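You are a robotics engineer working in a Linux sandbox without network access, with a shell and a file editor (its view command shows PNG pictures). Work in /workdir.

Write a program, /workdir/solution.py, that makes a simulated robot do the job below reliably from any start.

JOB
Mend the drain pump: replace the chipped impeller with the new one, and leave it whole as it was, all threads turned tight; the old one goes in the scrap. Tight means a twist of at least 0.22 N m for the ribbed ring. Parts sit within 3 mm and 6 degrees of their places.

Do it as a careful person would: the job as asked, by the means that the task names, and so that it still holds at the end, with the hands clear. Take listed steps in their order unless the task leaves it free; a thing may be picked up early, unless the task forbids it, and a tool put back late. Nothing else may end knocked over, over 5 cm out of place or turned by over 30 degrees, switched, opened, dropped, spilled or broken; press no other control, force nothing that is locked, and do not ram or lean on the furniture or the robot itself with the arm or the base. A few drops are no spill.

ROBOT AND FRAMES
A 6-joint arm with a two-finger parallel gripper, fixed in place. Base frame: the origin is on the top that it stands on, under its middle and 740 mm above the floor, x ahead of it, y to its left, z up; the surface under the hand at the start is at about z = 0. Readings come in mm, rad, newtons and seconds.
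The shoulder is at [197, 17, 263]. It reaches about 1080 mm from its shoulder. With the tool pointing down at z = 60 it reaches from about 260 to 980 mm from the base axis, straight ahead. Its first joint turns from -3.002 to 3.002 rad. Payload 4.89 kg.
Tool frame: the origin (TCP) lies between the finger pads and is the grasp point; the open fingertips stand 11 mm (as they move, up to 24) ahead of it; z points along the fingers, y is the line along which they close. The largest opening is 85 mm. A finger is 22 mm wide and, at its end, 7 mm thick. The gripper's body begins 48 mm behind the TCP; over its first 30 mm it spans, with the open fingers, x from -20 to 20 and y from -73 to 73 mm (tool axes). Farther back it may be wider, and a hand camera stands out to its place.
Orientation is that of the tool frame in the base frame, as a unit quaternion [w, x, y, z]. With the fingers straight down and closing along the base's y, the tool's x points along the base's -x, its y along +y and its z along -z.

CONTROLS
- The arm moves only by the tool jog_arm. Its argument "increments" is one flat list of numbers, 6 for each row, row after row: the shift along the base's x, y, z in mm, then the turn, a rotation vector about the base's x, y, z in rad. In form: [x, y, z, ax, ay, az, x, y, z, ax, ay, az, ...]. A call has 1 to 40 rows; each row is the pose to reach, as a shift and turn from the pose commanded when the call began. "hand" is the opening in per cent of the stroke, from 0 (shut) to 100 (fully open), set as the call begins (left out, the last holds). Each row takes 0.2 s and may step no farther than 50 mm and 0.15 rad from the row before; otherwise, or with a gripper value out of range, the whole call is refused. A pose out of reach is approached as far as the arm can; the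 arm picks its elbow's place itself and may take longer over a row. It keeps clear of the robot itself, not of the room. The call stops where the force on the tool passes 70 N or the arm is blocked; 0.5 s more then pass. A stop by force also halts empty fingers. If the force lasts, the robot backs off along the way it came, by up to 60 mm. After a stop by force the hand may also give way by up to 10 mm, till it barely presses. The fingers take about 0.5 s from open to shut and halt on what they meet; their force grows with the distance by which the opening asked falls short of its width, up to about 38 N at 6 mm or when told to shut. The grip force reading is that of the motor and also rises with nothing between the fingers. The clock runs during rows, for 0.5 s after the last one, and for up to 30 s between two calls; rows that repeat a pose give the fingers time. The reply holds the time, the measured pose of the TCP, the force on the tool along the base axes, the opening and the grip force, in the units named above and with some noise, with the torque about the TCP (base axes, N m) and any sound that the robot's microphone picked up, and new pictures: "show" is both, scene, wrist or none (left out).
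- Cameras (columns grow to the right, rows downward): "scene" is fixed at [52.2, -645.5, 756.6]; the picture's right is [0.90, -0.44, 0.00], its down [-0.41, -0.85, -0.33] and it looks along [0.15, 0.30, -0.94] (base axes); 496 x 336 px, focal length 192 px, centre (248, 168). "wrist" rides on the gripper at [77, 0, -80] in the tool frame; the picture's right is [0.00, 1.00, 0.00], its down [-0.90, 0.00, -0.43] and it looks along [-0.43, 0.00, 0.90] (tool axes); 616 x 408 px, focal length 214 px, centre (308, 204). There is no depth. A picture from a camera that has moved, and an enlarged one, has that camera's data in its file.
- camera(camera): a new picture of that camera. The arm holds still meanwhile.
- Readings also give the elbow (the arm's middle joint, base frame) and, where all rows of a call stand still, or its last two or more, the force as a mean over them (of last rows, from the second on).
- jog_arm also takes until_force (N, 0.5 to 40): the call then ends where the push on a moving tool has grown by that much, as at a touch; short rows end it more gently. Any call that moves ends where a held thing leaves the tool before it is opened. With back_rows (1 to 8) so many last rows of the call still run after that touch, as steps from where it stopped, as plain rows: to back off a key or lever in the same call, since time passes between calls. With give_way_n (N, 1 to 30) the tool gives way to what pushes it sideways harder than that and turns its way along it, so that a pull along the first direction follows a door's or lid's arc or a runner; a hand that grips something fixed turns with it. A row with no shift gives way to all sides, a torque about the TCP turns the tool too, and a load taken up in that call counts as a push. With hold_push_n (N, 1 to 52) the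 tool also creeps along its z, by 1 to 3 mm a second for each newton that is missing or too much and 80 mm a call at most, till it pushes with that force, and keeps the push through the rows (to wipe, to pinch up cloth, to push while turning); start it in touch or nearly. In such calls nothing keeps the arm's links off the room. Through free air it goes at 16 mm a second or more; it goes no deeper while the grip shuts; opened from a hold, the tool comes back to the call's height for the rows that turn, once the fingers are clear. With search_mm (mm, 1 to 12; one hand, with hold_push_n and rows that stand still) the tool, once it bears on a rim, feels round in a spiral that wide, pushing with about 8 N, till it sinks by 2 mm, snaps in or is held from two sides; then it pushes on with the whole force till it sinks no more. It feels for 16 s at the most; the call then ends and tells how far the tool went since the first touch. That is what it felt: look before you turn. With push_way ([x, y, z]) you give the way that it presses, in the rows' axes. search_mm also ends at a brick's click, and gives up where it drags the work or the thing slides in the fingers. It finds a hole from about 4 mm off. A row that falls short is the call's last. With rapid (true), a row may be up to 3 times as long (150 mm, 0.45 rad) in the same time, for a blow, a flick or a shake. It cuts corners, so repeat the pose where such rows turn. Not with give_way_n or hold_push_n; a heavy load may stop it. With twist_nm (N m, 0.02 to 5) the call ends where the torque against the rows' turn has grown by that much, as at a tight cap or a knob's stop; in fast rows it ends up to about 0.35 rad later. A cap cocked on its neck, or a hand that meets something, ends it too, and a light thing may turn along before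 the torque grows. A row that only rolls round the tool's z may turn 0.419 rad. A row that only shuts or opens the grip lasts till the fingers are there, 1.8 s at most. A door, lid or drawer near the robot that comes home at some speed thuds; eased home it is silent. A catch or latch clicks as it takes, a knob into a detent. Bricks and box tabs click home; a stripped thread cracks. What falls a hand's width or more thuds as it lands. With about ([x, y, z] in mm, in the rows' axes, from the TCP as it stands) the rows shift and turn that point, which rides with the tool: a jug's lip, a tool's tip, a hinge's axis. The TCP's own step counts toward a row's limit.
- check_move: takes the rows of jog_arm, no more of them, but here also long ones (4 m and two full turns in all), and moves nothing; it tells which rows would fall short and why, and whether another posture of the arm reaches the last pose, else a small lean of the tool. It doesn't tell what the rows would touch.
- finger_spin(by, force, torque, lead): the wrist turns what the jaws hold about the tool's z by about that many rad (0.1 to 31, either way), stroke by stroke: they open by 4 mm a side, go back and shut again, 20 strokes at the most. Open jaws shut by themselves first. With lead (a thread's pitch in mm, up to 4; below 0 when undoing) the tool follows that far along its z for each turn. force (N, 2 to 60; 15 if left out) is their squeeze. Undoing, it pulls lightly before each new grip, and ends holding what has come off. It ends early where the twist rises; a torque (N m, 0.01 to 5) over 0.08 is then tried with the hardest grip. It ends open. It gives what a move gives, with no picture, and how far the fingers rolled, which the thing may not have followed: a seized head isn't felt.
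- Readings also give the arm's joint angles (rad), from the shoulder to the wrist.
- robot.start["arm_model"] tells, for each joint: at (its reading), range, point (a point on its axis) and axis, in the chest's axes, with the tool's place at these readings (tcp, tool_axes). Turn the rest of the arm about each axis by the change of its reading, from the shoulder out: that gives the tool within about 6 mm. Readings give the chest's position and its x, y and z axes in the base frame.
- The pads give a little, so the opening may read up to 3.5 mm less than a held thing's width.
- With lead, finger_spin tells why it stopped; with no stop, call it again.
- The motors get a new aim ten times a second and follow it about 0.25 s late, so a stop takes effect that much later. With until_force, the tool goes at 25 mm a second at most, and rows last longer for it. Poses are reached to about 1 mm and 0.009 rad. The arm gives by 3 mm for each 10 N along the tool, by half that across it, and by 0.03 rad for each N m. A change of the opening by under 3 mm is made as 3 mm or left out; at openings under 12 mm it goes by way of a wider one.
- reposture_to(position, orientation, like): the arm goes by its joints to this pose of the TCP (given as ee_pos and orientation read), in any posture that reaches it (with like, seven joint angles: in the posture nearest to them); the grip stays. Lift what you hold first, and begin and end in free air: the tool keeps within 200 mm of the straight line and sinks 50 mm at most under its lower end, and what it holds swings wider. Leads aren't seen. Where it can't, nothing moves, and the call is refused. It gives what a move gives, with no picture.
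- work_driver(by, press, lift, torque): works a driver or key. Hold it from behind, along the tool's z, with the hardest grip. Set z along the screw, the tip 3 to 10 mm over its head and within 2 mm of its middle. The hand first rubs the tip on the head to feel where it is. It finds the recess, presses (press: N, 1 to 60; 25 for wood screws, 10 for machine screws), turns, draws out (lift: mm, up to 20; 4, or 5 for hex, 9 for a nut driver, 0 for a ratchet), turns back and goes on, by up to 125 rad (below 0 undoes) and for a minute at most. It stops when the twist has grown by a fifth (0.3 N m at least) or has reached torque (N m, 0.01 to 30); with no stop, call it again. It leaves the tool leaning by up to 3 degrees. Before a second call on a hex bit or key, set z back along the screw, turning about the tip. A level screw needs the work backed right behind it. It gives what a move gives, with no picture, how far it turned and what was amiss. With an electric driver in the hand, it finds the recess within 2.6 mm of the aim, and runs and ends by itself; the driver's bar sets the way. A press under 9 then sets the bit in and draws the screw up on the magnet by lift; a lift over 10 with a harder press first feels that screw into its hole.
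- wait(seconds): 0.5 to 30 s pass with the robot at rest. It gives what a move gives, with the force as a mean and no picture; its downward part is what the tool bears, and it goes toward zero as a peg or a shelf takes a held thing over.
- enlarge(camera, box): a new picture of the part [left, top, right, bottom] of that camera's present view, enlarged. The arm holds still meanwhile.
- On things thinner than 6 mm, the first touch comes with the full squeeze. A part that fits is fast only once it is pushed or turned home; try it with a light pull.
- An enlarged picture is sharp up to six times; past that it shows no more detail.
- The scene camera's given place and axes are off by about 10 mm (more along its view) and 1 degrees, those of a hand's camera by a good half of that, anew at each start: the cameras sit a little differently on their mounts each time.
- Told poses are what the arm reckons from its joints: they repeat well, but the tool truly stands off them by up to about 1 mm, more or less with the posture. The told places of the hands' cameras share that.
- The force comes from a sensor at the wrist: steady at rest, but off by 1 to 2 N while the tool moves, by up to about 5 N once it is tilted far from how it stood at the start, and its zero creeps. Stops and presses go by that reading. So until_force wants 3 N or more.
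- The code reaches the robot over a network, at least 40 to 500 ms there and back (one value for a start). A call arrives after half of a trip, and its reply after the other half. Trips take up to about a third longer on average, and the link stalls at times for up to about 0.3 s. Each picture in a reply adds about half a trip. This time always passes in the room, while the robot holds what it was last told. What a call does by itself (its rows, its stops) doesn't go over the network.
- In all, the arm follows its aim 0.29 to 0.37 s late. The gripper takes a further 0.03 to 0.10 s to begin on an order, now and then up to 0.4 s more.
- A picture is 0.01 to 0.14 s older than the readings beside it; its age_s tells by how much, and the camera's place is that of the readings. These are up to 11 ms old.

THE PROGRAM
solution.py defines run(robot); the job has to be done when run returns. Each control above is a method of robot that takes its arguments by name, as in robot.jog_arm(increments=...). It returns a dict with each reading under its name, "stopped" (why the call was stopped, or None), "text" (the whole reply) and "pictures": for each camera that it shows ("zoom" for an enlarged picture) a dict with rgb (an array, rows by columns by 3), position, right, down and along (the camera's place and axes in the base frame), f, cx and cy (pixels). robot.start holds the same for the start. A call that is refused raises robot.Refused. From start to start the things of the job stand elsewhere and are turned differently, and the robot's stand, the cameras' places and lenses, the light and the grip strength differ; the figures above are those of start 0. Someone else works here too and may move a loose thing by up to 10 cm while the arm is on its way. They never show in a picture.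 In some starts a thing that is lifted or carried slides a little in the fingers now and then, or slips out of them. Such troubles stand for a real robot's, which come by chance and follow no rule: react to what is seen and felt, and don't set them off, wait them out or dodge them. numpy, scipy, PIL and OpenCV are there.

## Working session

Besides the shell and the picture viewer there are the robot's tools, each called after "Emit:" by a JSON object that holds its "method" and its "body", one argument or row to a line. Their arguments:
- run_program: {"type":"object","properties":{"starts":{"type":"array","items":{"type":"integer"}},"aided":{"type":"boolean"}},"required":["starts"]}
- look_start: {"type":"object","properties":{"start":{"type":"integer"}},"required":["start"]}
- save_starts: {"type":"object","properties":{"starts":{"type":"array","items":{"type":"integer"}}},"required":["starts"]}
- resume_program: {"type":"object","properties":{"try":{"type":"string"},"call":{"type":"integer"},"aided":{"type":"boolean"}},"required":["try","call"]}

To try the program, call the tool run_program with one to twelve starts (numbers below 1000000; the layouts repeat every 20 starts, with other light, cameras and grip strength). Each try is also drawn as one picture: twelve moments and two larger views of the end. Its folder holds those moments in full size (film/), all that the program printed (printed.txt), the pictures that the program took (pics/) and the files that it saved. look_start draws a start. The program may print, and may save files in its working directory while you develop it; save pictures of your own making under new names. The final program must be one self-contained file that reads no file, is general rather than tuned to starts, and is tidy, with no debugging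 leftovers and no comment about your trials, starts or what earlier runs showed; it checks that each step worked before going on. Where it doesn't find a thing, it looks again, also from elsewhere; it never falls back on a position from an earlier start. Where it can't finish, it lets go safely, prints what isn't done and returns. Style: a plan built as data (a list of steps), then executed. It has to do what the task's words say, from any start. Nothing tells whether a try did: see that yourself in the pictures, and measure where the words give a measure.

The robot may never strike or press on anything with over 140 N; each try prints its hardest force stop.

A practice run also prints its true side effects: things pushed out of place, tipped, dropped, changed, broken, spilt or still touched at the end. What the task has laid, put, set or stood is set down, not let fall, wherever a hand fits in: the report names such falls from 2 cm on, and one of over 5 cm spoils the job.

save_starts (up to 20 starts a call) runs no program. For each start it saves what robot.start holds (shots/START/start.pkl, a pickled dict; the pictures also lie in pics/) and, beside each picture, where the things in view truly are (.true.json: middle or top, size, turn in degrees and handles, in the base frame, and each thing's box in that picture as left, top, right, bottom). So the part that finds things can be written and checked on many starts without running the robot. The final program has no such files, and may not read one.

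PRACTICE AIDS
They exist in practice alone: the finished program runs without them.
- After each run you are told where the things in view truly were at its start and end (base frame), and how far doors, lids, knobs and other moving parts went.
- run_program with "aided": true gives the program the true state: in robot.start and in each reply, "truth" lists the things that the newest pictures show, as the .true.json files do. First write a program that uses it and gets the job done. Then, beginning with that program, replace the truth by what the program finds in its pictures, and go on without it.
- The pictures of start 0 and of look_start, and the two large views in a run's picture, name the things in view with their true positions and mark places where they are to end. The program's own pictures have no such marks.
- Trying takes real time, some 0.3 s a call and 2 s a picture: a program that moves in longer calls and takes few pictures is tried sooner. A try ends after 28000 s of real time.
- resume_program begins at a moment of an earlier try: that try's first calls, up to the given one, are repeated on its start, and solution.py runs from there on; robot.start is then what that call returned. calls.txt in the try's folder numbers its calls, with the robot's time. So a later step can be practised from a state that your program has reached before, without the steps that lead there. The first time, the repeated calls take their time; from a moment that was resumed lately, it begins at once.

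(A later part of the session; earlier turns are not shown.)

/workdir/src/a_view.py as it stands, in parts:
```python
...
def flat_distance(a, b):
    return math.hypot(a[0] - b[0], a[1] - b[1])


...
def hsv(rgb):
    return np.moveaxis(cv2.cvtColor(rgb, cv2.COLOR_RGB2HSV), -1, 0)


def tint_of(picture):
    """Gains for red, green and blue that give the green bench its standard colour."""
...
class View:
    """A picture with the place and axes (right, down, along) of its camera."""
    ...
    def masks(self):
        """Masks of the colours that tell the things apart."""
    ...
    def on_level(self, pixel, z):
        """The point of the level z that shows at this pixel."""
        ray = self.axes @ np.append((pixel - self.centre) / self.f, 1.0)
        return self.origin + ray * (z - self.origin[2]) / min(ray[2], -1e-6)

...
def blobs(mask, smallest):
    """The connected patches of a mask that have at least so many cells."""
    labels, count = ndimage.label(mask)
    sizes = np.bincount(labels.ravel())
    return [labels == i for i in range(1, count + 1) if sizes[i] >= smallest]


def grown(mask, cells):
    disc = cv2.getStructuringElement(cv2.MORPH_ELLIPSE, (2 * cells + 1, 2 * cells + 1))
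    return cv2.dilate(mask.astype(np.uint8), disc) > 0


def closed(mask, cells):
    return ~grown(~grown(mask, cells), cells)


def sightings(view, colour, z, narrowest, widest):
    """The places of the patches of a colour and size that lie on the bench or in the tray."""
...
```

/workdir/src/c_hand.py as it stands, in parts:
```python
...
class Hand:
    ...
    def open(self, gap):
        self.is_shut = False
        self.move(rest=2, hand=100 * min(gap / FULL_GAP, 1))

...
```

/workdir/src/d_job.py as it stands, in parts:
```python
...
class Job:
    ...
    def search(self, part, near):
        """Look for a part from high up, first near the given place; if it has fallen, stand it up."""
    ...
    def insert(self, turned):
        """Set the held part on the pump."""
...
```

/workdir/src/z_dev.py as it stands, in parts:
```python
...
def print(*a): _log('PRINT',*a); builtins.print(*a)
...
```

```bash
cd /workdir && sed -n 381,800p src/d_job.py
```

```text
        hand.shut()
        hand.go(at(self.pump, level + 16))
        hand.lower(level - 3, step=2)
        self.press(level - 3)
        fast = abs(hand.place[2] - level) < 2
        hand.rise(level + HOVER)
        hand.open(NEW.opening)
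        return fast

    def insert(self, turned):
        """Set the held part on the pump."""
        hand, part = self.hand, self.held
        home = self.homes[part]
        axis = self.poses[HOUSING] if part is RING else self.pump
        yaw = self.heading
        if part.symmetry:
            yaw += wrap(home[3] - turned - self.heading, part.symmetry)
        reached = hand.wrist_yaw(axis, yaw)
        self.travel(at(axis, self.pump_top() + part.grip + 15), yaw if reached is None else reached)
        pose = self.pose_in_hand(part, hand.yaw + turned)
        correction = turn_between(part, pose, home)
        offset = turn(Z, correction) @ (pose[:3] - hand.place)
        middle = at(axis, self.pump_top() + 5) - offset
        hand.go(middle, hand.yaw + correction)
        hand.centre_on(middle)
        z = part.rest - offset[2]
        if part is RING:
            z = max(z, self.ring_level - 1)
        if self.feel_down(middle, z, force=10 if part is NEW else 5) > 4.5:
            raise Setback(f"the {part.name} does not go on")
        if part is NEW:
            self.press(part.seat - offset[2])
        self.release(home)

    def is_home(self, part, pose, above=3.0):
        return flat_distance(pose, self.pump) < 2.2 and pose[2] < part.seat + above

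    def straighten(self, part):
        """Turn a part that was just located in the pump until it stands as it has to."""
        for _ in range(ATTEMPTS):
            miss = turn_between(part, self.poses[part], self.homes[part])
            if abs(miss) < math.radians(2):
                return
            self.grasp(part)
            self.hand.roll(miss, rest=2)
            self.release(self.homes[part])
            self.locate(part)
        raise Trouble(f"the {part.name} cannot be turned straight")

    def bears_twist(self):
        """Grip the ring and turn it on until the wrist measures the full twist."""
        hand = self.hand
        hand.go(at(self.pump, self.ring_level))
        idle = hand.twist
        hand.shut()
        for _ in range(40):
            if not self.holds(RING) or hand.twist - idle >= TWIST:
                break
            hand.roll(-0.008, rest=1)
        tight = self.holds(RING) and hand.twist - idle >= TWIST
        hand.move(hand.place, hand.axes)
        hand.open(RING.opening)
        return tight

    # The steps

    def find_pump(self):
        """Find the pump by the screws of its plate, which also tell how the camera truly sits."""
        hand = self.hand
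        seen = sorted((sighting for view in self.first_views for sighting in pump_sightings(view)),
                      key=lambda sighting: -sighting[0])
        for lookout in [place for _, place in seen[:3]] + list(self.lookouts(hand.place)):
            hand.unfold(lookout)
            seen = pump_sightings(self.look_over(lookout))
            if not seen:
                continue
            place = max(seen, key=lambda sighting: sighting[0])[1]
            self.look_over(place)
            plate = plate_pose(np.array(screw_heads(hand.look_at(place, 120), place)))
            if plate is None:
                continue
            views = []
            for x, y, z, yaw in [(0, 0, HIGH, 0), (0, 0, 220, -math.pi), (-77, 0, 200, -math.pi),
                                 (77, 0, 200, 0), (30, 70, 200, 0), (30, -70, 200, 0), (0, 0, 185, 0)]:
                hand.go(plate[0] + turn(Z, plate[1]) @ [x, y, z], plate[1] + yaw)
                views.append(hand.look_at(at(plate[0], SCREWS[0, 2]), 70))
            fit = calibrate(views, *plate)
            if fit is not None:
                hand.mount_error, self.pump, self.heading = fit
                return
        raise Trouble("the pump is not to be seen")

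    def survey(self):
        """Find the loose things and the free room, and note how the housing and the ring sit."""
        views = [self.look_over(lookout) for lookout in self.lookouts(self.pump)[1:6]]
        self.tray = self.find_tray(self.pump)
        self.poses[NEW] = self.search(NEW, self.pump)
        views += [self.look_over(self.poses[NEW]), self.look_over(self.tray)]
        self.space = Space(views, self.pump, [(self.pump, PLATE_RADIUS), (self.poses[NEW], 2 * NEW.radius)])
        for part in (HOUSING, RING):
            self.poses[part] = np.r_[self.pump[:2], part.seat, self.heading]
            self.homes[part] = self.locate(part)
            if not self.is_home(part, self.homes[part]):
                raise Trouble(f"the {part.name} is not in its seat")
        nozzle_level = HOUSING.seat + HOUSING.height - PALM
        self.hand.go(at(self.pump, nozzle_level + 12))
        if not self.hand.lower(nozzle_level - 8, force=4, step=1.5):
            raise Trouble("the pump's top is not to be felt")
        self.ring_level = self.hand.place[2] + 3.5
        self.hand.rise(RING.seat + RING.grip + HOVER)

    def put_aside(self, part):
        if self.on_pump(self.locate(part)):
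            spot = self.free_spot(part)
            self.set_down(spot, self.take(part))
            self.locate(part)

    def scrap(self, part):
        if NEW not in self.homes:
            self.poses[part] = np.r_[self.pump[:2], part.seat, self.heading]
            self.homes[NEW] = self.locate(part)
        elif self.is_scrapped() or flat_distance(self.locate(part), self.tray) < TRAY_WIDTH / 2:
            return
        turned = self.take(part)
        self.tray = self.find_tray(self.tray, CARRY)
        self.set_down(at(self.tray, TRAY_FLOOR), turned)
        if not self.is_scrapped():
            raise Setback(f"the {part.name} does not show in the tray")

    def fit(self, part):
        if OLD in self.poses and self.on_pump(self.poses[OLD]):
            raise Trouble(f"the {OLD.name} is still on the shaft")
        above = {NEW: 8.0, HOUSING: 3.0, RING: RING.rest - RING.seat + 5.5}[part]
        if not self.is_home(part, self.locate(part), above):
            self.insert(self.take(part))
            if not self.is_home(part, self.locate(part), above):
                raise Setback(f"the {part.name} is not home")
        self.straighten(part)
        if part is NEW and not self.impeller_is_fast():
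            self.locate(part)
            self.take(part)
            raise Setback(f"the {part.name} does not go down on its seat")

    def tighten(self):
        hand = self.hand
        self.locate(HOUSING)
        self.straighten(HOUSING)
        hand.open(RING.opening)
        for _ in range(12):
            hand.go(at(self.pump, self.ring_level))
            if hand.spin(by=3.1, torque=TWIST):
                break
        tight = self.bears_twist()
        hand.rise(CRUISE)
        housing = self.locate(HOUSING)
        if not (tight and self.is_home(RING, self.locate(RING)) and self.is_home(HOUSING, housing)
                and abs(turn_between(HOUSING, housing, self.homes[HOUSING])) < math.radians(4)):
            hand.go(at(self.pump, self.ring_level))
            hand.spin(by=-2.0, torque=1.0)
            raise Setback("the ring is not tight on a straight housing")

    def withdraw(self):
        self.hand.open(FULL_GAP)
        self.hand.rise(HIGH)


@dataclass(frozen=True)
class Step:
    words: str
    skill: Callable
    parts: tuple = ()
    vital: bool = True  # for the steps that follow


PLAN = [
    Step("find the pump", Job.find_pump),
    Step("look over the bench", Job.survey),
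    Step("unscrew the ring and put it aside", Job.put_aside, (RING,)),
    Step("lift the housing off and put it aside", Job.put_aside, (HOUSING,)),
    Step("move the chipped impeller from the pump to the scrap", Job.scrap, (OLD,), vital=False),
    Step("push the new impeller on", Job.fit, (NEW,)),
    Step("put the housing back", Job.fit, (HOUSING,)),
    Step("put the ring back", Job.fit, (RING,)),
    Step("turn the ring tight", Job.tighten),
    Step("take the hand away", Job.withdraw),
]


def carry_out(job, step):
    """Every step begins by looking and ends by checking, so after a setback it can be begun anew."""
    for attempt in range(ATTEMPTS):
        try:
            if attempt:
                job.let_go()
            return step.skill(job, *step.parts)
        except Setback as setback:
            print(f"Setback: {setback}")
    raise Trouble(f"{ATTEMPTS} attempts failed")


def run(robot):
    job = Job(robot)
    undone = list(PLAN)
    for step in PLAN:
        try:
            carry_out(job, step)
            undone.remove(step)
        except (Trouble, robot.Refused) as trouble:
            print(f"Could not {step.words}: {trouble}")
            job.give_up()
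            if step.vital:
                break
    print("Not done: " + "; ".join(step.words for step in undone) if undone else "The pump is mended.")
```

```bash
cd /workdir && cat rec.sh src/y_drop.py src/z_dev.py && ./rec.sh runs/041_start162 | cut -c1-220 | tail -60
```

```text
#!/bin/sh
for d in "$@"; do echo "## $d"; grep -h -A1 "PRINT\|outline\|stand_up\|tray sat\|examine" $d/dev.txt | grep "PRINT\|outline\|roomiest\|tray sat\|stand_up" | grep -v "Not done" | sed 's/| tcp.*//; s/  */ /g' | cut -c1-130; done


# dev: let go of the carried part at random moments, to exercise the recovery
_S=dict(rng=None,job=None,count=None,drops={})
_take=Job.take
def _take2(self,part):
    if _S['rng'] is None: _S['rng']=np.random.default_rng(int(abs(self.hand.lens['position'][0]*1000+self.hand.lens['rgb'].sum()))+7); _S['job']=self
    key=(part.name,self.on_pump(self.poses[part])); n=_S['drops'].get(key,0)
    _S['count']=None; _S['key']=key
    if n<1: _S['count']=int(_S['rng'].integers(16,36) if key[1] else _S['rng'].integers(3,18))
    return _take(self,part)
Job.take=_take2
_rr=Hand.run_rows
def _rr2(self,poses,**o):
    j=_S['job']
    if j is not None and j.held is not None and _S['count'] is not None and not o and self.aim[2]>20 and np.linalg.norm(poses[-1][0]-self.aim)>8:
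        k=_S['count']
        if k<len(poses):
            _S['count']=None; _S['drops'][_S['key']]=_S['drops'].get(_S['key'],0)+1
            if k: _rr(self,poses[:k])
            _rr(self,poses[k:k+3],hand=min(100,100*(self.gap+14)/85)); w=self.place; _rr(self,[(self.aim+50*Z,self.aim_axes)]*3); _rr(self,[(self.aim,self.aim_axes)]*3,hand=0)
            raise Setback('DROP %s at %s'%(j.held.name,np.round(w).tolist()))
        _S['count']-=len(poses)
    if j is not None and j.held is None: _S['count']=_S['count'] if 'hand' in o or True else None
    return _rr(self,poses,**o)
Hand.run_rows=_rr2
_su=Job.stand_up
def _su2(self,*a):
    _S['count']=None; return _su(self,*a)
Job.stand_up=_su2


import builtins, pickle, functools
_F=open('dev.txt','w'); _D=[0]; _J=[None]; _BAD=[]
def _fmt(a):
    if isinstance(a,Part): return a.name
    if isinstance(a,np.ndarray): return str(np.round(a,2).tolist()) if a.size<8 else '..'
    if isinstance(a,(float,np.floating)): return '%.2f'%a
    if isinstance(a,list) and len(a)>5: return '..'
    if isinstance(a,(tuple,list)): return '('+','.join(map(_fmt,a))+')'
    if isinstance(a,View): return 'view'
    return str(a)[:110]
def _log(*a):
    h=_J[0].hand if _J[0] else None
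    builtins.print('%4.0f'%(h.reading['time'] if h else 0),' '*_D[0]+' '.join(map(str,a)),file=_F,flush=True)
def print(*a): _log('PRINT',*a); builtins.print(*a)
def _trace(owner,name,state=False):
    f=getattr(owner,name)
    @functools.wraps(f)
    def g(self,*a,**k):
        if owner is Job: _J[0]=self
        _D[0]+=1
        try: r=f(self,*a,**k)
        except Exception as e:
            _D[0]-=1; _log(name,_fmt(a),'RAISES',repr(e)[:150]); raise
        _D[0]-=1; h=self.hand if owner is Job else self
        _log(name,_fmt(a),_fmt(tuple(k.values())) if k else '','->',_fmt(r),*(['| tcp',_fmt(h.place),'yaw %.2f'%h.yaw,'gap',h.gap,'Fz',h.push,'Tz',h.twist] if state else []))
        return r
    setattr(owner,name,g)
for n in 'search examine is_scrapped locate pose_in_hand find_tray free_spot let_go straighten find_pump'.split(): _trace(Job,n)
for n in 'grasp take stand_up set_down feel_down press impeller_is_fast bears_twist'.split(): _trace(Job,n,True)
_rm=Job.roomiest
def _rm2(self,part,gap,options):
    r=_rm(self,part,gap,options)
    if r[2] or len(options)>12: _log('roomiest',_fmt(r),'room %.0f'%self.hand_room(r[0],r[1],gap,part,r[2]))
    return r
Job.roomiest=_rm2
for n in 'spin stir roll'.split(): _trace(Hand,n,True)
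_fp=fit_pose
def fit_pose(view,edges,guess,spread):
    r=_fp(view,edges,guess,spread); _BAD.append((view.picture,_J[0].hand.mount_error,view.tint,edges,guess,spread,r)); return r
_m=match
def match(view,part,edges,guess,spread,**k):
    r=_m(view,part,edges,guess,spread,**k); s,pose=_BAD[-1][-1]
    col=view.sample(grown(view.masks["shaded pale" if part.colour=="pale" else part.colour],3).astype(np.uint8),(pose[:3]+edges[:,0]@turn(Z,pose[3]).T)[None]).mean()
    _log('  match',*(['mouth %.2f'%edge_scores(view,RING_MOUTH,pose[None],0.3)[0]] if part is RING else []),len(_BAD)-1,part.name,'score %.2f colour %.2f'%(s,col),_fmt(pose),'' if r is not None else 'NONE'); return r
_OUT=[]
_fo=fit_outline
def fit_outline(views,part,near):
    r=_fo(views,part,near); _OUT.append(([(v.picture,_J[0].hand.mount_error,v.tint) for v in views],part.name,near,r))
    _log('  outline',len(_OUT)-1,part.name,'overlap %.2f'%r[0],_fmt(r[1]),'tilt %.0f'%np.degrees(np.arccos(r[2][2,2])),'towards %.0f'%np.degrees(math.atan2(r[2][1,2],r[2][0,2]))); return r
_lt=lies_in_tray
def lies_in_tray(view,tray):
    grid = Grid(at(tray, TRAY_RIM / 2), TRAY_WIDTH, 1.0)
    orange = ndimage.binary_fill_holes(view.sample(view.masks["orange"].astype(np.uint8), grid.points))
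    inside = grown(~grown(~orange, 22), 17); _,sat,val = hsv(view.sample(view.rgb, grid.points)); m=np.median(sat[inside]); c=sat*val/np.median((sat*val)[inside])
    _log('  tray sat %.2f inside %d'%(m,inside.sum()),[max([0]+[int(b.sum()) for b in blobs(inside&(sat<0.95*m)&(c<f),1)]) for f in (0.5,0.6,0.72,0.8,0.9)]); return _lt(view,tray)
PLAN=[Step(s.words,getattr(Job,s.skill.__name__),s.parts,s.vital) for s in PLAN]
_co=carry_out
def carry_out(job,step):
    _J[0]=job; _log('=====',step.skill.__name__,_fmt(step.parts)); return _co(job,step)
_run=run; CHECK=0
def run(robot):
    if CHECK: builtins.print(repr(robot.check_move(increments=[0,0,0,0,0,0,-300,300,-300,0,0,0,0,0,0,0,0,0]))[:900])
    try: _run(robot)
    finally:
        j=_J[0]; pickle.dump(dict(fits=_BAD,outlines=_OUT,space=None if j.space is None else (j.space.corner,j.space.distances.astype(np.float16))),open('log.pkl','wb'))
## runs/041_start162
 183 PRINT Setback: DROP ring at [235.0, -369.0, 90.0]
 234 PRINT Setback: DROP housing at [296.0, -670.0, 101.0]
 253 outline 0 housing overlap 0.98 [384.18, -800.75, 20.32] tilt 108 towards -84
 259 roomiest ([383.15, -790.31, 35.16],-1.47,0.00) room 29
 304 set_down ([-34.42, -819.36, 0.0],0.00,-0.52,<function Job.stand_up.<locals>.awkwardness at 0x7fc344111f80>) -> None 
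 304 stand_up (housing,[384.18, -800.75, 20.32],[0.09, -0.95, -0.3]) -> [-34.54, -825.9, 0.0, -1.57] 
 328 outline 1 housing overlap 0.97 [-24.76, -844.66, 19.85] tilt 103 towards -94
 335 roomiest ([-24.08, -833.97, 33.86],-1.63,0.00) room 55
 376 set_down ([-34.42, -819.36, 0.0],0.00,-0.52,<function Job.stand_up.<locals>.awkwardness at 0x7fc344153b00>) -> None 
 376 stand_up (housing,[-24.76, -844.66, 19.85],[-0.06, -0.97, -0.23]) -> [-34.62, -826.02, 0.0, -1.57] 
 400 outline 2 housing overlap 0.97 [-16.8, -844.26, 21.49] tilt 96 towards -100
 406 roomiest ([-14.96, -833.48, 34.16],-1.74,0.00) room 64
 447 set_down ([-34.42, -819.36, 0.0],0.00,-0.52,<function Job.stand_up.<locals>.awkwardness at 0x7fc34412a840>) -> None 
 447 stand_up (housing,[-16.8, -844.26, 21.49],[-0.17, -0.98, -0.11]) -> [-34.94, -825.86, 0.0, -1.57] 
 471 outline 3 housing overlap 0.97 [-27.21, -847.94, 20.27] tilt 103 towards -93
 477 roomiest ([-26.65, -837.26, 34.34],-1.62,0.00) room 53
 518 set_down ([-34.42, -819.36, 0.0],0.00,-0.52,<function Job.stand_up.<locals>.awkwardness at 0x7fc344103b00>) -> None 
 518 stand_up (housing,[-27.21, -847.94, 20.27],[-0.05, -0.97, -0.23]) -> [-34.25, -826.4, 0.0, -1.57] 
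 543 outline 4 housing overlap 0.97 [-28.05, -849.48, 20.59] tilt 105 towards -94
 549 roomiest ([-27.38, -838.89, 35.0],-1.63,0.00) room 52
 590 set_down ([-34.42, -819.36, 0.0],0.00,-0.52,<function Job.stand_up.<locals>.awkwardness at 0x7fc344151bc0>) -> None 
 590 stand_up (housing,[-28.05, -849.48, 20.59],[-0.06, -0.96, -0.26]) -> [-33.73, -826.32, 0.0, -1.57] 
 614 outline 5 housing overlap 0.97 [-42.22, -844.66, 20.01] tilt 98 towards -87
 620 roomiest ([-42.72, -833.78, 33.1],-4.67,0.00) room 37
 669 set_down ([-34.42, -819.36, 0.0],0.00,0.87,<function Job.stand_up.<locals>.awkwardness at 0x7fc34414e3e0>) -> None 
 669 stand_up (housing,[-42.22, -844.66, 20.01],[0.04, -0.99, -0.14]) -> [-29.73, -828.06, 0.0, -4.19] 
 681 PRINT Could not lift the housing off and put it aside: the housing does not come to stand
```

```bash
cd /workdir && ls runs/041_start135 && head -c 3000 runs/041_start135/printed.txt; grep -n "find_tray\|cross\|DROP\|drop" runs/041_start135/dev.txt | cut -c1-200 | head -60
```

```text
calls.txt
dev.txt
film
film.png
log.pkl
pics
printed.txt
solution.py
Setback: DROP ring at [175.0, -468.0, 190.0]
Setback: DROP chipped impeller at [410.0, -784.0, 350.0]
numpy/_core/fromnumeric.py:3860: RuntimeWarning: Mean of empty slice.
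  return _methods._mean(a, axis=axis, dtype=dtype,
numpy/_core/_methods.py:144: RuntimeWarning: invalid value encountered in divide
  ret = ret.dtype.type(ret / rcount)
Could not move the chipped impeller from the pump to the scrap: the chipped impeller is not to be seen
Setback: DROP new impeller at [254.0, -599.0, 121.0]
Setback: DROP housing at [283.0, -359.0, 166.0]
Not done: move the chipped impeller from the pump to the scrap
4:  46  find_tray ([662.55, -1185.99, 0.0],350.00,2)  -> [665.77, -1180.65, 0.0]
5:  46 find_tray ([254.02, -599.06, 0.0])  -> [665.77, -1180.65, 0.0]
21: 159 set_down ([164.02, -449.06, 0.0],-1.04) RAISES Setback('DROP ring at [175.0, -468.0, 190.0]')
22: 159 PRINT Setback: DROP ring at [175.0, -468.0, 190.0]
43: 237 find_tray ([665.77, -1180.65, 0.0],140.00) RAISES Setback('DROP chipped impeller at [410.0, -784.0, 350.0]')
44: 237 PRINT Setback: DROP chipped impeller at [410.0, -784.0, 350.0]
46: 245    find_tray ([664.7, -1179.43, 0.0],350.00,1)  -> [669.19, -1178.82, 0.0]
47: 245   find_tray ([665.67, -1178.61, 0.0],350.00,2)  -> [669.19, -1178.82, 0.0]
48: 245  find_tray ([665.77, -1180.65, 0.0])  -> [669.19, -1178.82, 0.0]
70: 344 PRINT Setback: DROP new impeller at [254.0, -599.0, 121.0]
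85: 392 PRINT Setback: DROP housing at [283.0, -359.0, 166.0]
```

```bash
cd /workdir && head -20 runs/041_start135/dev.txt | cut -c1-200; ls runs/041_start135/pics | head -50; grep -n "find_tray" runs/041_start161/dev.txt runs/040*/dev.txt runs/041*/dev.txt | grep "^[^ ]*:[0-9]: \|:[0-9]:" | cut -c1-200
```

```text
   0 ===== find_pump ()
  24 find_pump ()  -> None
  24 ===== survey ()
  46  find_tray ([662.55, -1185.99, 0.0],350.00,2)  -> [665.77, -1180.65, 0.0]
  46 find_tray ([254.02, -599.06, 0.0])  -> [665.77, -1180.65, 0.0]
  48    match 0 new impeller score 0.60 colour 0.98 [141.47, -656.19, 0.0, -0.68] 
  48 search (new impeller,[254.02, -599.06, 0.0])  -> [141.47, -656.19, 0.0, -0.68]
  60    match 1 housing score 0.67 colour 0.86 [254.58, -599.14, 77.15, 1.56] 
  60 locate (housing)  -> [254.58, -599.14, 77.15, 1.56]
  64    match mouth 0.08 2 ring score 0.49 colour 0.54 [254.02, -599.06, 66.54, -0.0] 
  64 locate (ring)  -> [254.02, -599.06, 66.54, -0.0]
  70 ===== put_aside (ring)
  71    match mouth 0.08 3 ring score 0.49 colour 0.54 [254.02, -599.06, 66.11, -0.0] 
  71 locate (ring)  -> [254.02, -599.06, 66.11, -0.0]
  71 free_spot (ring)  -> [164.02, -449.06, 0.0]
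  81  grasp (ring)  -> None | tcp [253.6, -599.8, 100.7] yaw -0.00 gap 58.0 Fz 5.1 Tz 0.03
 101  spin () (-4.20,1.00) ->  | tcp [254.4, -599.9, 103.0] yaw 1.04 gap 71.9 Fz 0.0 Tz -0.01
 125  spin () (-4.20,1.00) ->  | tcp [254.3, -599.7, 101.7] yaw 1.05 gap 71.9 Fz -0.1 Tz 0.02
 146  spin () (-4.20,1.00) -> it has come off its thread and is still held | tcp [254.6, -599.5, 106.5] yaw 1.04 gap 57.4 Fz -0.8 Tz -0.01
 152 take (ring)  -> -1.04 | tcp [254.6, -599.5, 182.9] yaw 1.04 gap 57.4 Fz -0.8 Tz 0.01
000_scene.json
000_scene.png
000_wrist.json
000_wrist.png
003_wrist.json
003_wrist.png
005_wrist.json
005_wrist.png
006_zoom.json
006_zoom.png
008_zoom.json
008_zoom.png
012_zoom.json
012_zoom.png
014_zoom.json
014_zoom.png
018_zoom.json
018_zoom.png
020_zoom.json
020_zoom.png
023_zoom.json
023_zoom.png
025_zoom.json
025_zoom.png
029_wrist.json
029_wrist.png
031_wrist.json
031_wrist.png
033_wrist.json
033_wrist.png
036_wrist.json
036_wrist.png
038_wrist.json
038_wrist.png
041_wrist.json
041_wrist.png
043_wrist.json
043_wrist.png
045_wrist.json
045_wrist.png
047_zoom.json
047_zoom.png
049_wrist.json
049_wrist.png
052_wrist.json
052_wrist.png
057_zoom.json
057_zoom.png
060_zoom.json
060_zoom.png
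runs/041_start161/dev.txt:4:  64  find_tray ([354.81, -779.84, 0.0],350.00,2)  -> [354.57, -782.34, 0.0]
runs/041_start161/dev.txt:5:  64 find_tray ([305.46, -549.36, 0.0])  -> [354.57, -782.34, 0.0]
runs/040_start123/dev.txt:4:  47   find_tray ([118.85, -665.62, 0.0],350.00,1)  -> [118.89, -665.03, 0.0]
runs/040_start123/dev.txt:5:  47  find_tray ([162.65, -656.95, 0.0],350.00,2)  -> [118.89, -665.03, 0.0]
runs/040_start123/dev.txt:6:  47 find_tray ([254.99, -498.71, 0.0])  -> [118.89, -665.03, 0.0]
runs/040_start128/dev.txt:4:  54  find_tray ([311.98, -760.37, 0.0],350.00,2)  -> [311.89, -762.97, 0.0]
runs/040_start128/dev.txt:5:  54 find_tray ([304.54, -500.85, 0.0])  -> [311.89, -762.97, 0.0]
runs/040_start131/dev.txt:4:  44  find_tray ([360.49, -848.53, 0.0],350.00,2)  -> [362.32, -853.72, 0.0]
runs/040_start131/dev.txt:5:  44 find_tray ([305.22, -499.95, 0.0])  -> [362.32, -853.72, 0.0]
runs/040_start134/dev.txt:4:  53  find_tray ([197.31, -713.55, 0.0],350.00,2)  -> [196.12, -717.18, 0.0]
runs/040_start134/dev.txt:5:  53 find_tray ([254.29, -449.68, 0.0])  -> [196.12, -717.18, 0.0]
runs/040_start135/dev.txt:4:  54  find_tray ([102.97, -819.92, 0.0],350.00,2)  -> [103.67, -824.99, 0.0]
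runs/040_start135/dev.txt:5:  54 find_tray ([254.07, -599.09, 0.0])  -> [103.67, -824.99, 0.0]
runs/040_start136/dev.txt:4:  58  find_tray ([245.19, -839.91, 0.0],350.00,2)  -> [245.71, -842.06, 0.0]
runs/040_start136/dev.txt:5:  58 find_tray ([204.87, -600.1, 0.0])  -> [245.71, -842.06, 0.0]
runs/040_start137/dev.txt:4:  56  find_tray ([307.02, -840.16, 0.0],350.00,2)  -> [306.76, -844.87, 0.0]
runs/040_start137/dev.txt:5:  56 find_tray ([254.98, -500.64, 0.0])  -> [306.76, -844.87, 0.0]
runs/040_start138/dev.txt:4:  44  find_tray ([246.87, -739.08, 0.0],350.00,2)  -> [247.18, -741.14, 0.0]
runs/040_start138/dev.txt:5:  44 find_tray ([255.52, -500.49, 0.0])  -> [247.18, -741.14, 0.0]
runs/041_start134/dev.txt:4:  53  find_tray ([196.85, -713.01, 0.0],350.00,2)  -> [196.19, -717.22, 0.0]
runs/041_start134/dev.txt:5:  53 find_tray ([254.42, -449.68, 0.0])  -> [196.19, -717.22, 0.0]
runs/041_start135/dev.txt:4:  46  find_tray ([662.55, -1185.99, 0.0],350.00,2)  -> [665.77, -1180.65, 0.0]
runs/041_start135/dev.txt:5:  46 find_tray ([254.02, -599.06, 0.0])  -> [665.77, -1180.65, 0.0]
runs/041_start139/dev.txt:4:  50  find_tray ([152.8, -704.63, 0.0],350.00,2)  -> [151.76, -706.73, 0.0]
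runs/041_start139/dev.txt:5:  50 find_tray ([206.0, -500.1, 0.0])  -> [151.76, -706.73, 0.0]
runs/041_start160/dev.txt:4:  55  find_tray ([161.5, -835.35, 0.0],350.00,2)  -> [161.57, -838.44, 0.0]
runs/041_start160/dev.txt:5:  55 find_tray ([255.61, -600.66, 0.0])  -> [161.57, -838.44, 0.0]
runs/041_start161/dev.txt:4:  64  find_tray ([354.81, -779.84, 0.0],350.00,2)  -> [354.57, -782.34, 0.0]
runs/041_start161/dev.txt:5:  64 find_tray ([305.46, -549.36, 0.0])  -> [354.57, -782.34, 0.0]
runs/041_start162/dev.txt:4:  55  find_tray ([210.48, -827.83, 0.0],350.00,2)  -> [210.78, -830.34, 0.0]
runs/041_start162/dev.txt:5:  55 find_tray ([205.58, -549.36, 0.0])  -> [210.78, -830.34, 0.0]
```

View /workdir/runs/041_start135/film.png

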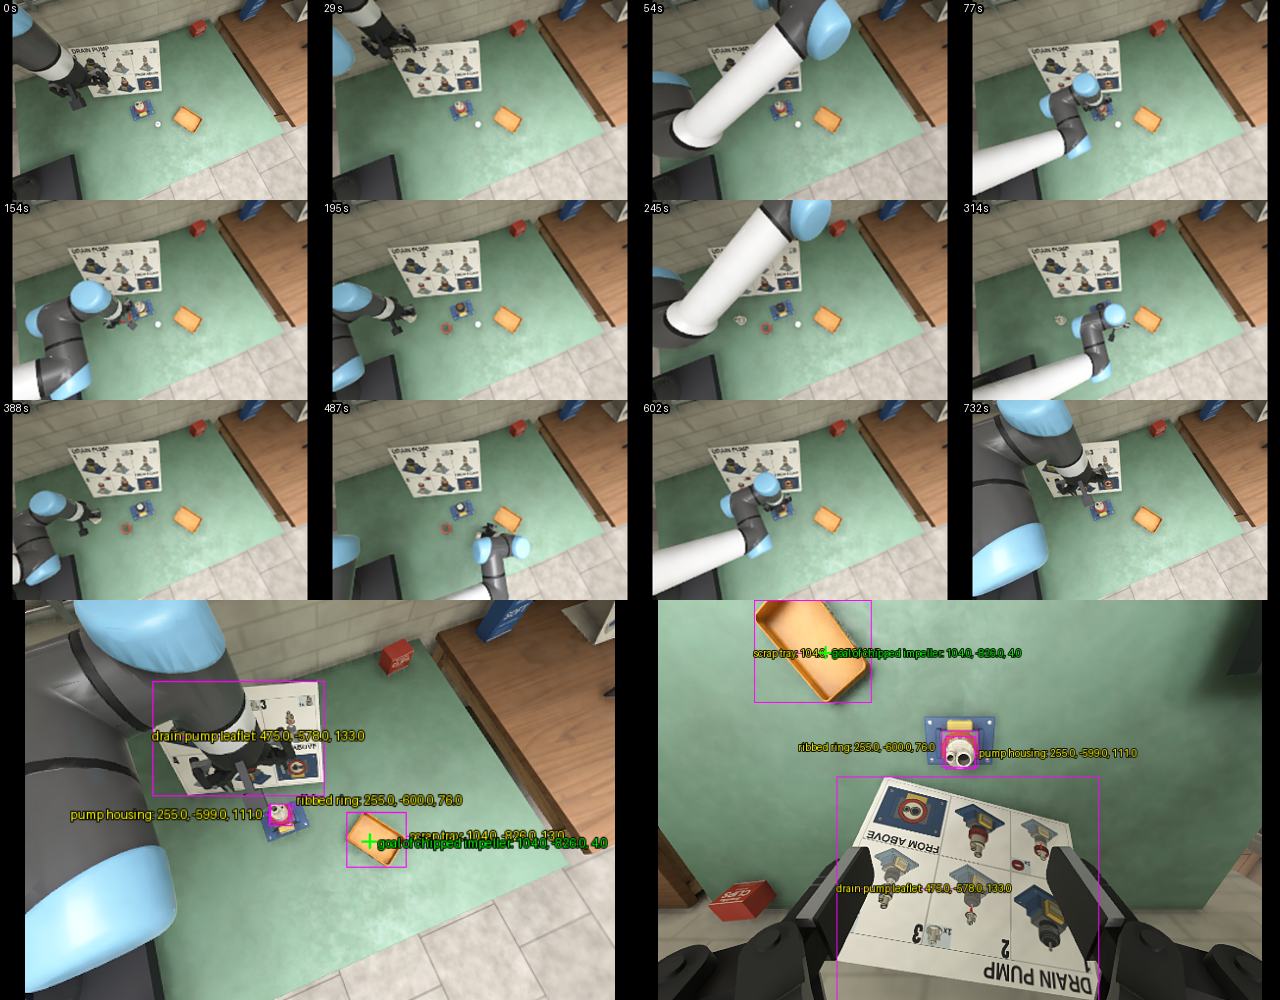

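```bash
cd /workdir && cat > /tmp/tr.py <<'E'
import sys,json,numpy as np
from PIL import Image
sys.path.insert(0,'/workdir')
ns={}
exec(open('/workdir/src/a_view.py').read()+open('/workdir/src/b_parts.py').read(),ns); globals().update(ns)
def load(p):
    d=json.load(open(p+'.json')); d['rgb']=np.array(Image.open(p+'.png').convert('RGB')); return d
run=sys.argv[1]; ims=[]
for n in sys.argv[2:]:
    d=load(f'{run}/pics/{n}_wrist'); 
    v=View(d); print(n,np.round(v.origin),tint_of(d),[np.round(s) for s in sightings(v,'orange',24,60,250)])
    im=(np.clip(v.rgb,0,1)*255).astype(np.uint8); m=im.copy(); m[v.masks['orange']]=[255,0,255]; m[v.masks['bench']]//=2
    ims.append(np.hstack([im,m]))
Image.fromarray(np.vstack(ims)).save('/tmp/s.png')
E
cat runs/041_start135/pics/041_wrist.json | head -c 600; python3 /tmp/tr.py runs/041_start135 041 043 045
```

```text
{"position": [253.3, -598.3, 431.0], "right": [0.0079, 1.0, 0.0002], "down": [0.9037, -0.0072, 0.4279], "along": [0.4279, -0.0032, -0.9039], "f": 213.6, "cx": 308.0, "cy": 204.0, "age_s": 0.043}041 [ 253. -598.  431.] [0.9094764  0.93065689 0.86504562] [array([  632., -1330.,     0.]), array([  670., -1210.,     0.])]
043 [ 370. -767.  431.] [0.9920381  1.01190476 0.94714285] [array([  669., -1197.,     0.])]
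045 [ 254. -599.  430.] [1.06001224 1.08050847 1.00769158] [array([  632., -1331.,     0.]), array([  676., -1201.,     0.])]
```

View /tmp/s.png

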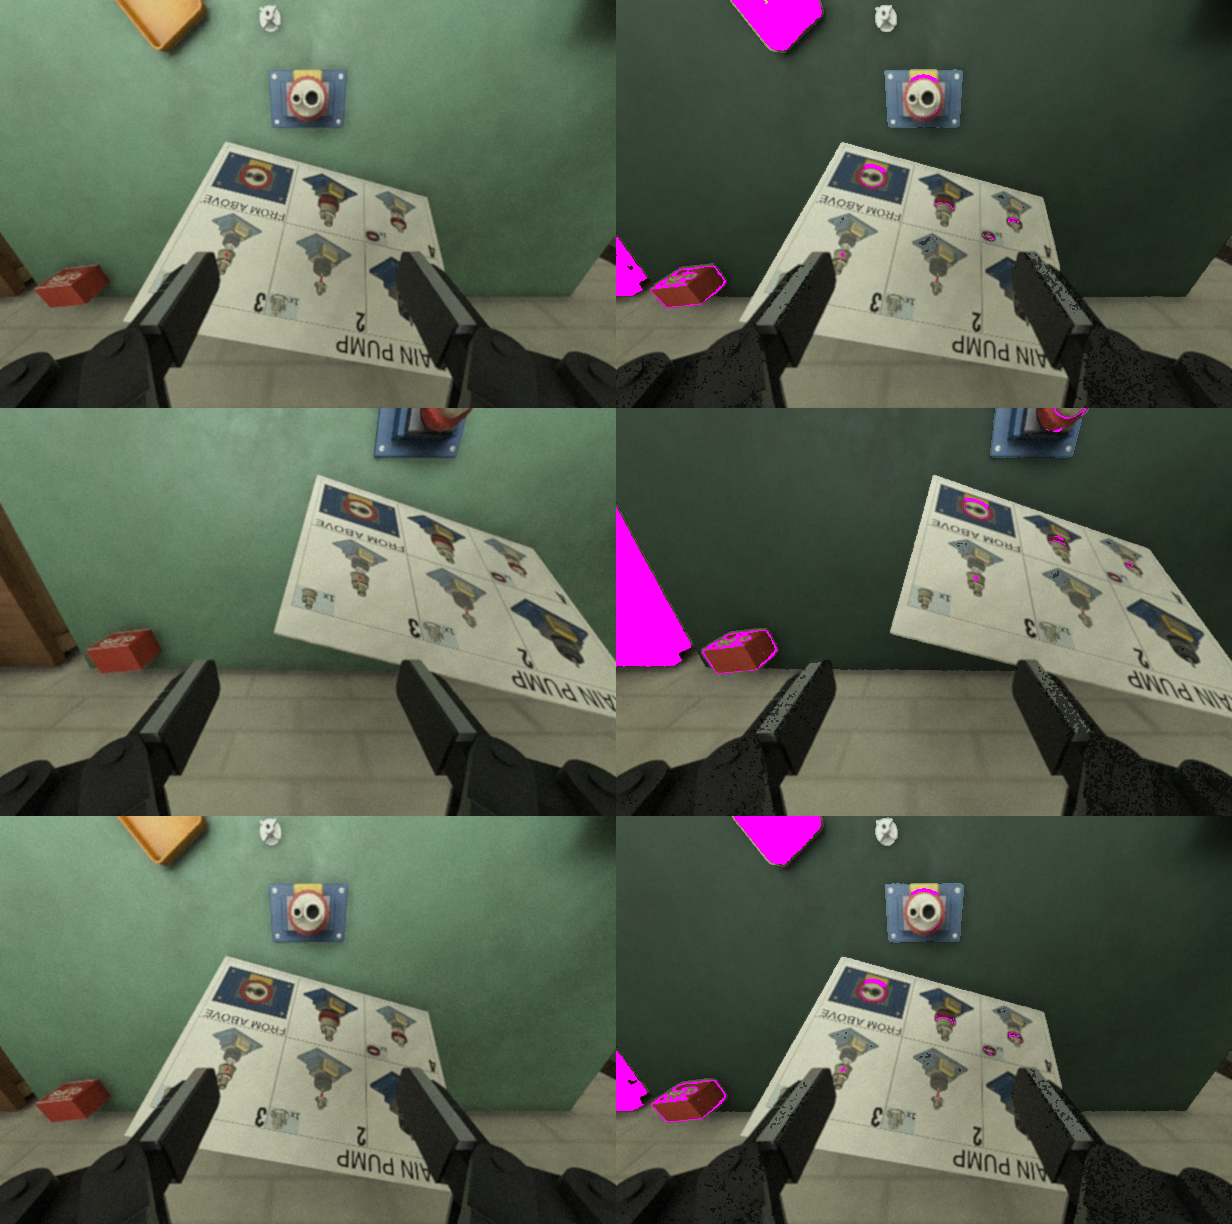

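```bash
cd /workdir && python3 - <<'E'
import json,glob,numpy as np
for s in range(1000,1020):
    th={}
    for f in glob.glob(f'shots/{s}/pics/*.true.json'):
        d=json.load(open(f))
        if s==1000 and 'scene' in f: print(json.dumps(d)[:1200])
        for t in (d if isinstance(d,list) else d.get('things',d)):
            th[t['name']]=t
    def m(t): return np.array(t.get('middle',t.get('top')))
    tr=[t for n,t in th.items() if 'tray' in n]; h=[t for n,t in th.items() if 'housing' in n or 'ring' in n]
    if tr and h: print(s,m(tr[0]),tr[0].get('size'),'dist pump %.0f base %.0f'%(np.linalg.norm((m(tr[0])-m(h[0]))[:2]),np.linalg.norm(m(tr[0])[:2])),list(th))
    else: print(s,list(th))
E
```

```text
{"time_s": 0.0, "things": [{"name": "new impeller", "centre": [295.0, -825.0, 12.0], "size": [32.0, 32.0, 24.0], "yaw": -141.0, "tilt": 0, "foot_top_z": [0.0, 24.0], "box": [314, 220, 322, 228]}, {"name": "pump housing", "centre": [255.0, -600.0, 111.0], "size": [49.0, 49.0, 66.0], "yaw": -90.0, "tilt": 0, "foot_top_z": [78.0, 144.0], "box": [260, 231, 274, 247]}, {"name": "ribbed ring", "centre": [255.0, -600.0, 76.0], "size": [58.0, 58.0, 20.0], "yaw": -90.0, "tilt": 0, "foot_top_z": [66.0, 86.0], "box": [258, 232, 275, 250]}, {"name": "scrap", "top": [161.0, -838.0, 4.0], "size": [134.0, 94.0], "yaw": -97.0}]}
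1000 ['new impeller', 'pump housing', 'ribbed ring', 'scrap']Traceback (most recent call last):
  File "<stdin>", line 11, in <module>
TypeError: unsupported operand type(s) for -: 'NoneType' and 'NoneType'
```

```bash
cd /workdir && python3 - <<'E'
import json,glob,numpy as np,pickle
T={}
for s in range(1000,1080):
    th=T.setdefault(s%20,{})
    for f in glob.glob(f'shots/{s}/pics/*.true.json'):
        for t in json.load(open(f))['things']:
            old=th.get(t['name']); th[t['name']]=t
            if old and old.get('centre',old.get('top'))!=t.get('centre',t.get('top')): print('differs',s,t['name'])
def m(t): return np.array(t.get('centre',t.get('top')))
for k,th in T.items():
    tr=th.get('scrap') or th.get('scrap tray'); h=th.get('pump housing'); n=th.get('new impeller')
    print(k,tr and (m(tr),tr['size']), h and m(h), n and m(n), tr and h and 'dp %.0f db %.0f'%(np.linalg.norm((m(tr)-m(h))[:2]),np.linalg.norm(m(tr)[:2])), [x for x in th if x not in('scrap','pump housing','ribbed ring','new impeller')])
pickle.dump(T,open('/tmp/T.pkl','wb'))
E
```

```text
0 (array([ 161., -838.,    4.]), [134.0, 94.0]) [ 255. -600.  111.] [ 295. -825.   12.] dp 256 db 853 ['scrap tray', 'drain pump leaflet']
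1 (array([ 353., -783.,    4.]), [134.0, 94.0]) [ 305. -550.  111.] [ 198. -656.   12.] dp 238 db 859 ['scrap tray']
2 (array([ 209., -831.,    4.]), [134.0, 94.0]) [ 205. -550.  111.] [  96. -674.   12.] dp 281 db 857 ['scrap tray', 'drain pump leaflet']
3 (array([ 119., -666.,    4.]), [134.0, 94.0]) [ 255. -500.  111.] [ 149. -558.   12.] dp 215 db 677 ['scrap tray']
4 (array([ 355., -724.,    4.]), [134.0, 94.0]) [ 305. -450.  111.] [ 215. -543.   12.] dp 279 db 806 ['drain pump leaflet', 'scrap tray']
5 (array([ 247., -761.,    4.]), [134.0, 94.0]) [ 255. -400.  111.] [ 310. -581.   12.] dp 361 db 800 ['drain pump leaflet']
6 (array([ 284., -884.,    4.]), [134.0, 94.0]) [ 305. -600.  111.] [ 365. -739.   12.] dp 285 db 928 ['drain pump leaflet']
7 (array([ 214., -785.,    4.]), [134.0, 94.0]) [ 255. -450.  111.] [ 320. -348.   12.] dp 337 db 814 ['drain pump leaflet', 'scrap tray']
8 (array([ 311., -762.,    4.]), [134.0, 94.0]) [ 305. -500.  111.] [ 238. -632.   12.] dp 262 db 823 ['drain pump leaflet', 'scrap tray']
9 (array([ 263., -884.,    4.]), [134.0, 94.0]) [ 255. -550.  111.] [ 278. -713.   12.] dp 334 db 922 []
10 (array([ 236., -790.,    4.]), [134.0, 94.0]) [ 305. -450.  111.] [ 157. -589.   12.] dp 347 db 824 ['drain pump leaflet']
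11 (array([ 362., -854.,    4.]), [134.0, 94.0]) [ 305. -500.  111.] [ 426. -552.   12.] dp 359 db 928 ['drain pump leaflet']
12 (array([ 261., -769.,    4.]), [134.0, 94.0]) [ 305. -550.  111.] [ 205. -536.   12.] dp 223 db 812 ['drain pump leaflet', 'scrap tray']
13 (array([ 204., -740.,    4.]), [134.0, 94.0]) [ 305. -500.  111.] [ 392. -487.   12.] dp 260 db 768 ['scrap tray']
14 (array([ 196., -718.,    4.]), [134.0, 94.0]) [ 255. -450.  111.] [ 287. -562.   12.] dp 274 db 744 ['drain pump leaflet', 'scrap tray']
15 (array([ 104., -826.,    4.]), [134.0, 94.0]) [ 255. -600.  111.] [ 143. -657.   12.] dp 272 db 833 ['drain pump leaflet', 'scrap tray']
16 (array([ 246., -842.,    4.]), [134.0, 94.0]) [ 205. -600.  111.] [ 103. -763.   12.] dp 245 db 877 ['drain pump leaflet', 'scrap tray']
17 (array([ 306., -844.,    4.]), [134.0, 94.0]) [ 255. -500.  111.] [ 109. -587.   12.] dp 348 db 898 ['drain pump leaflet']
18 (array([ 246., -741.,    4.]), [134.0, 94.0]) [ 255. -500.  111.] [ 128. -577.   12.] dp 241 db 781 ['scrap tray', 'drain pump leaflet']
19 (array([ 150., -706.,    4.]), [134.0, 94.0]) [ 205. -500.  111.] [ 292. -641.   12.] dp 213 db 722 ['drain pump leaflet']
```

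```bash
cd /workdir && cat > /tmp/tr2.py <<'E'
import sys,json,glob,re,pickle,numpy as np,warnings
from PIL import Image
from multiprocessing import Pool
ns={}
exec(open('/workdir/src/a_view.py').read()+open('/workdir/src/b_parts.py').read(),ns); globals().update(ns)
T=pickle.load(open('/tmp/T.pkl','rb'))
def load(p):
    d=json.load(open(p+'.json')); d['rgb']=np.array(Image.open(p+'.png').convert('RGB')); return d
def one(p):
    st=int(re.search(r'start(\d+)',p).group(1)); d=load(p); v=View(d)
    tr=np.array(T[st%20]['scrap']['top']); out=[]
    ground = v.masks["bench"] | v.masks["orange"]
    for blob in blobs(closed(v.masks['orange'], 2), 12):
        outline = cv2.convexHull(np.argwhere(blob)[:, ::-1].astype(np.float32))[:, 0] + 0.5
        pts=np.float32([v.on_level(pixel, 24)[:2] for pixel in outline])
        middle, sides, _ = cv2.minAreaRect(pts)
        if min(sides)<25 or max(sides)>250: continue
        border = grown(blob, 6) & ~grown(blob, 2)
        if not border.any(): continue
        sol=v.masks['orange'][blob].sum()/max(cv2.contourArea(outline),1)
        hue,sat,val=hsv(v.rgb)
        out.append((p,v.origin[2],flat_distance(middle,tr),min(sides),max(sides),ground[border].mean(),sol,flat_distance(middle,(0,0)),np.median(hue[blob]),np.median(val[blob]),middle))
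    return out
if __name__=='__main__':
    ps=sorted(f[:-4] for f in glob.glob('runs/0[34]*/pics/*_wrist.png')); print(len(ps))
    with Pool(8) as P: r=[x for o in P.map(one,ps,20) for x in o]
    pickle.dump(r,open('/tmp/tr2.pkl','wb'))
E
time python3 /tmp/tr2.py; python3 - <<'E'
import pickle,numpy as np
r=pickle.load(open('/tmp/tr2.pkl','rb'))
A=np.array([x[1:10] for x in r],float); true=A[:,1]<130; g=A[:,4]>0.4
print(len(A),true.sum())
np.set_printoptions(precision=2,suppress=True,linewidth=200)
print('z dist min max ground sol base hue val')
print(np.percentile(A[true&g],[0,1,5,50,95,100],axis=0)); print(np.percentile(A[~true&g],[0,1,5,50,95,100],axis=0))
for x in r:
    if x[2]>130 and x[5]>0.4 and x[7]<1100 and x[3]>35: print(x[0],np.array(x[1:10]),np.round(x[10]))
E
```

```text
835
1912 758
z dist min max ground sol base hue val
[[219.7    0.25  25.18  63.73   0.57   0.58 671.79  30.64   0.29]
 [240.1    0.7   27.89 100.27   0.72   0.9  674.21  30.93   0.48]
 [265.79   1.54  49.36 121.72   0.86   0.96 682.46  31.31   0.57]
 [430.7    7.83 104.27 146.33   1.     1.   824.14  32.86   0.71]
 [431.6   49.37 113.84 159.68   1.     1.02 921.92  35.6    0.86]
 [554.    98.51 141.4  181.06   1.     1.07 945.56  37.17   1.  ]]
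[[ 219.7   134.48   25.     26.08    0.4     0.13  375.17   10.6     0.16]
 [ 239.55  142.86   25.23   27.81    0.4     0.17  448.27   14.36    0.17]
 [ 240.66  163.75   26.51   55.45    0.41    0.2   583.99   15.14    0.19]
 [ 430.7   552.25   48.13  155.69    0.5     0.76 1332.61   30.84    0.28]
 [ 431.5   726.14   96.89  240.06    0.64    1.03 1445.89   33.68    0.51]
 [ 470.6   768.91  160.57  249.86    1.      1.09 1563.16   35.29    0.71]]
runs/030_start127/pics/871_wrist [260.6  166.88  64.31  93.34   0.55   0.77 861.88  32.05   0.3 ] [ 380. -773.]
runs/030_start130/pics/188_wrist [240.9  160.31  62.67  90.93   0.55   0.77 872.65  32.44   0.31] [ 396. -778.]
runs/030_start131/pics/148_wrist [240.1  135.05  46.21  65.99   0.53   0.8  965.99  32.9    0.31] [ 495. -830.]
runs/030_start131/pics/182_wrist [219.7  199.72  42.88  60.58   0.55   0.78 986.82  33.03   0.31] [ 558. -814.]
runs/030_start132/pics/136_wrist [240.   153.27  54.23  77.58   0.55   0.78 864.84  32.35   0.3 ] [ 414. -759.]
runs/030_start133/pics/188_wrist [241.   144.26  53.31  74.7    0.55   0.8  827.36  32.76   0.29] [ 348. -751.]
runs/032_start140/pics/145_wrist [241.6  153.24  51.88  73.41   0.43   0.77 884.82  31.5    0.25] [ 314. -827.]
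runs/032_start143/pics/146_wrist [240.7  176.8   54.42  74.94   0.43   0.77 708.74  33.14   0.28] [ 295. -645.]
runs/032_start144/pics/244_wrist [240.6  152.36  57.8   80.76   0.56   0.79 885.31  33.53   0.28] [ 507. -726.]
runs/032_start145/pics/175_wrist [240.1  149.3   48.5   70.52   0.54   0.8  856.75  33.61   0.28] [ 396. -760.]
runs/032_start146/pics/155_wrist [240.3  142.65  47.53  65.26   0.57   0.8  956.53  32.76   0.29] [ 424. -857.]
runs/032_start147/pics/158_wrist [241.2  144.21  48.35  67.33   0.57   0.78 856.97  32.48   0.29] [ 358. -779.]
runs/039_start142/pics/161_wrist [240.4  159.9   53.34  75.98   0.58   0.78 923.67  32.57   0.28] [ 368. -847.]
runs/039_start150/pics/184_wrist [240.7  155.67  53.21  76.88   0.54   0.76 892.03  33.02   0.28] [ 391. -802.]
runs/039_start151/pics/138_wrist [239.6  158.92  57.06  83.22   0.57   0.76 970.47  32.58   0.29] [ 517. -821.]
runs/039_start152/pics/138_wrist [240.5  154.43  54.47  77.3    0.57   0.79 864.08  32.04   0.31] [ 415. -758.]
runs/039_start153/pics/144_wrist [239.5  134.48  46.27  65.51   0.51   0.74 818.87  33.64   0.25] [ 338. -746.]
runs/039_start155/pics/150_wrist [240.8  143.05  53.52  75.09   0.55   0.77 877.75  31.9    0.28] [ 246. -843.]
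runs/039_start157/pics/185_wrist [240.4  152.78  50.95  74.1    0.53   0.77 968.8   32.28   0.28] [ 458. -853.]
runs/039_start158/pics/179_wrist [240.4  157.64  55.22  79.99   0.54   0.79 843.77  32.42   0.28] [ 404. -741.]
runs/039_start159/pics/232_wrist [240.1  154.25  49.18  69.77   0.58   0.79 781.16  32.86   0.29] [ 304. -720.]
runs/040_start123/pics/230_wrist [240.7  166.05  58.49  85.39   0.54   0.78 715.97  32.03   0.3 ] [ 285. -657.]
runs/040_start131/pics/153_wrist [240.3  137.56  46.59  68.62   0.5    0.77 967.77  32.83   0.3 ] [ 497. -830.]
runs/040_start135/pics/155_wrist [241.   153.44  57.98  84.15   0.52   0.77 859.78  33.54   0.29] [ 257. -820.]
runs/040_start135/pics/213_wrist [430.9  369.18  46.15  51.92   0.57   0.34 506.81  15.78   0.42] [ 194. -468.]
runs/040_start137/pics/192_wrist [241.   172.9   55.84  82.67   0.55   0.78 972.69  32.66   0.29] [ 479. -847.]
runs/040_start138/pics/257_wrist [431.2  322.31  36.69  49.31   0.6    0.94 491.98  34.06   0.3 ] [ 258. -419.]
runs/040_start138/pics/263_wrist [429.   331.73  35.21  56.15   0.67   1.   510.74  34.5    0.3 ] [ 300. -414.]
runs/040_start138/pics/273_wrist [430.6  289.5   35.51  39.97   0.57   1.05 538.34  34.24   0.29] [ 288. -455.]
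runs/041_start160/pics/196_wrist [220.7  142.2   45.76  65.21   0.47   0.78 886.6   31.63   0.28] [ 303. -833.]
runs/041_start161/pics/181_wrist [430.3  185.7   35.64  45.71   0.47   0.98 674.95  33.29   0.37] [ 298. -606.]
real	0m17.320s
user	0m29.085s
sys	0m4.883s
```

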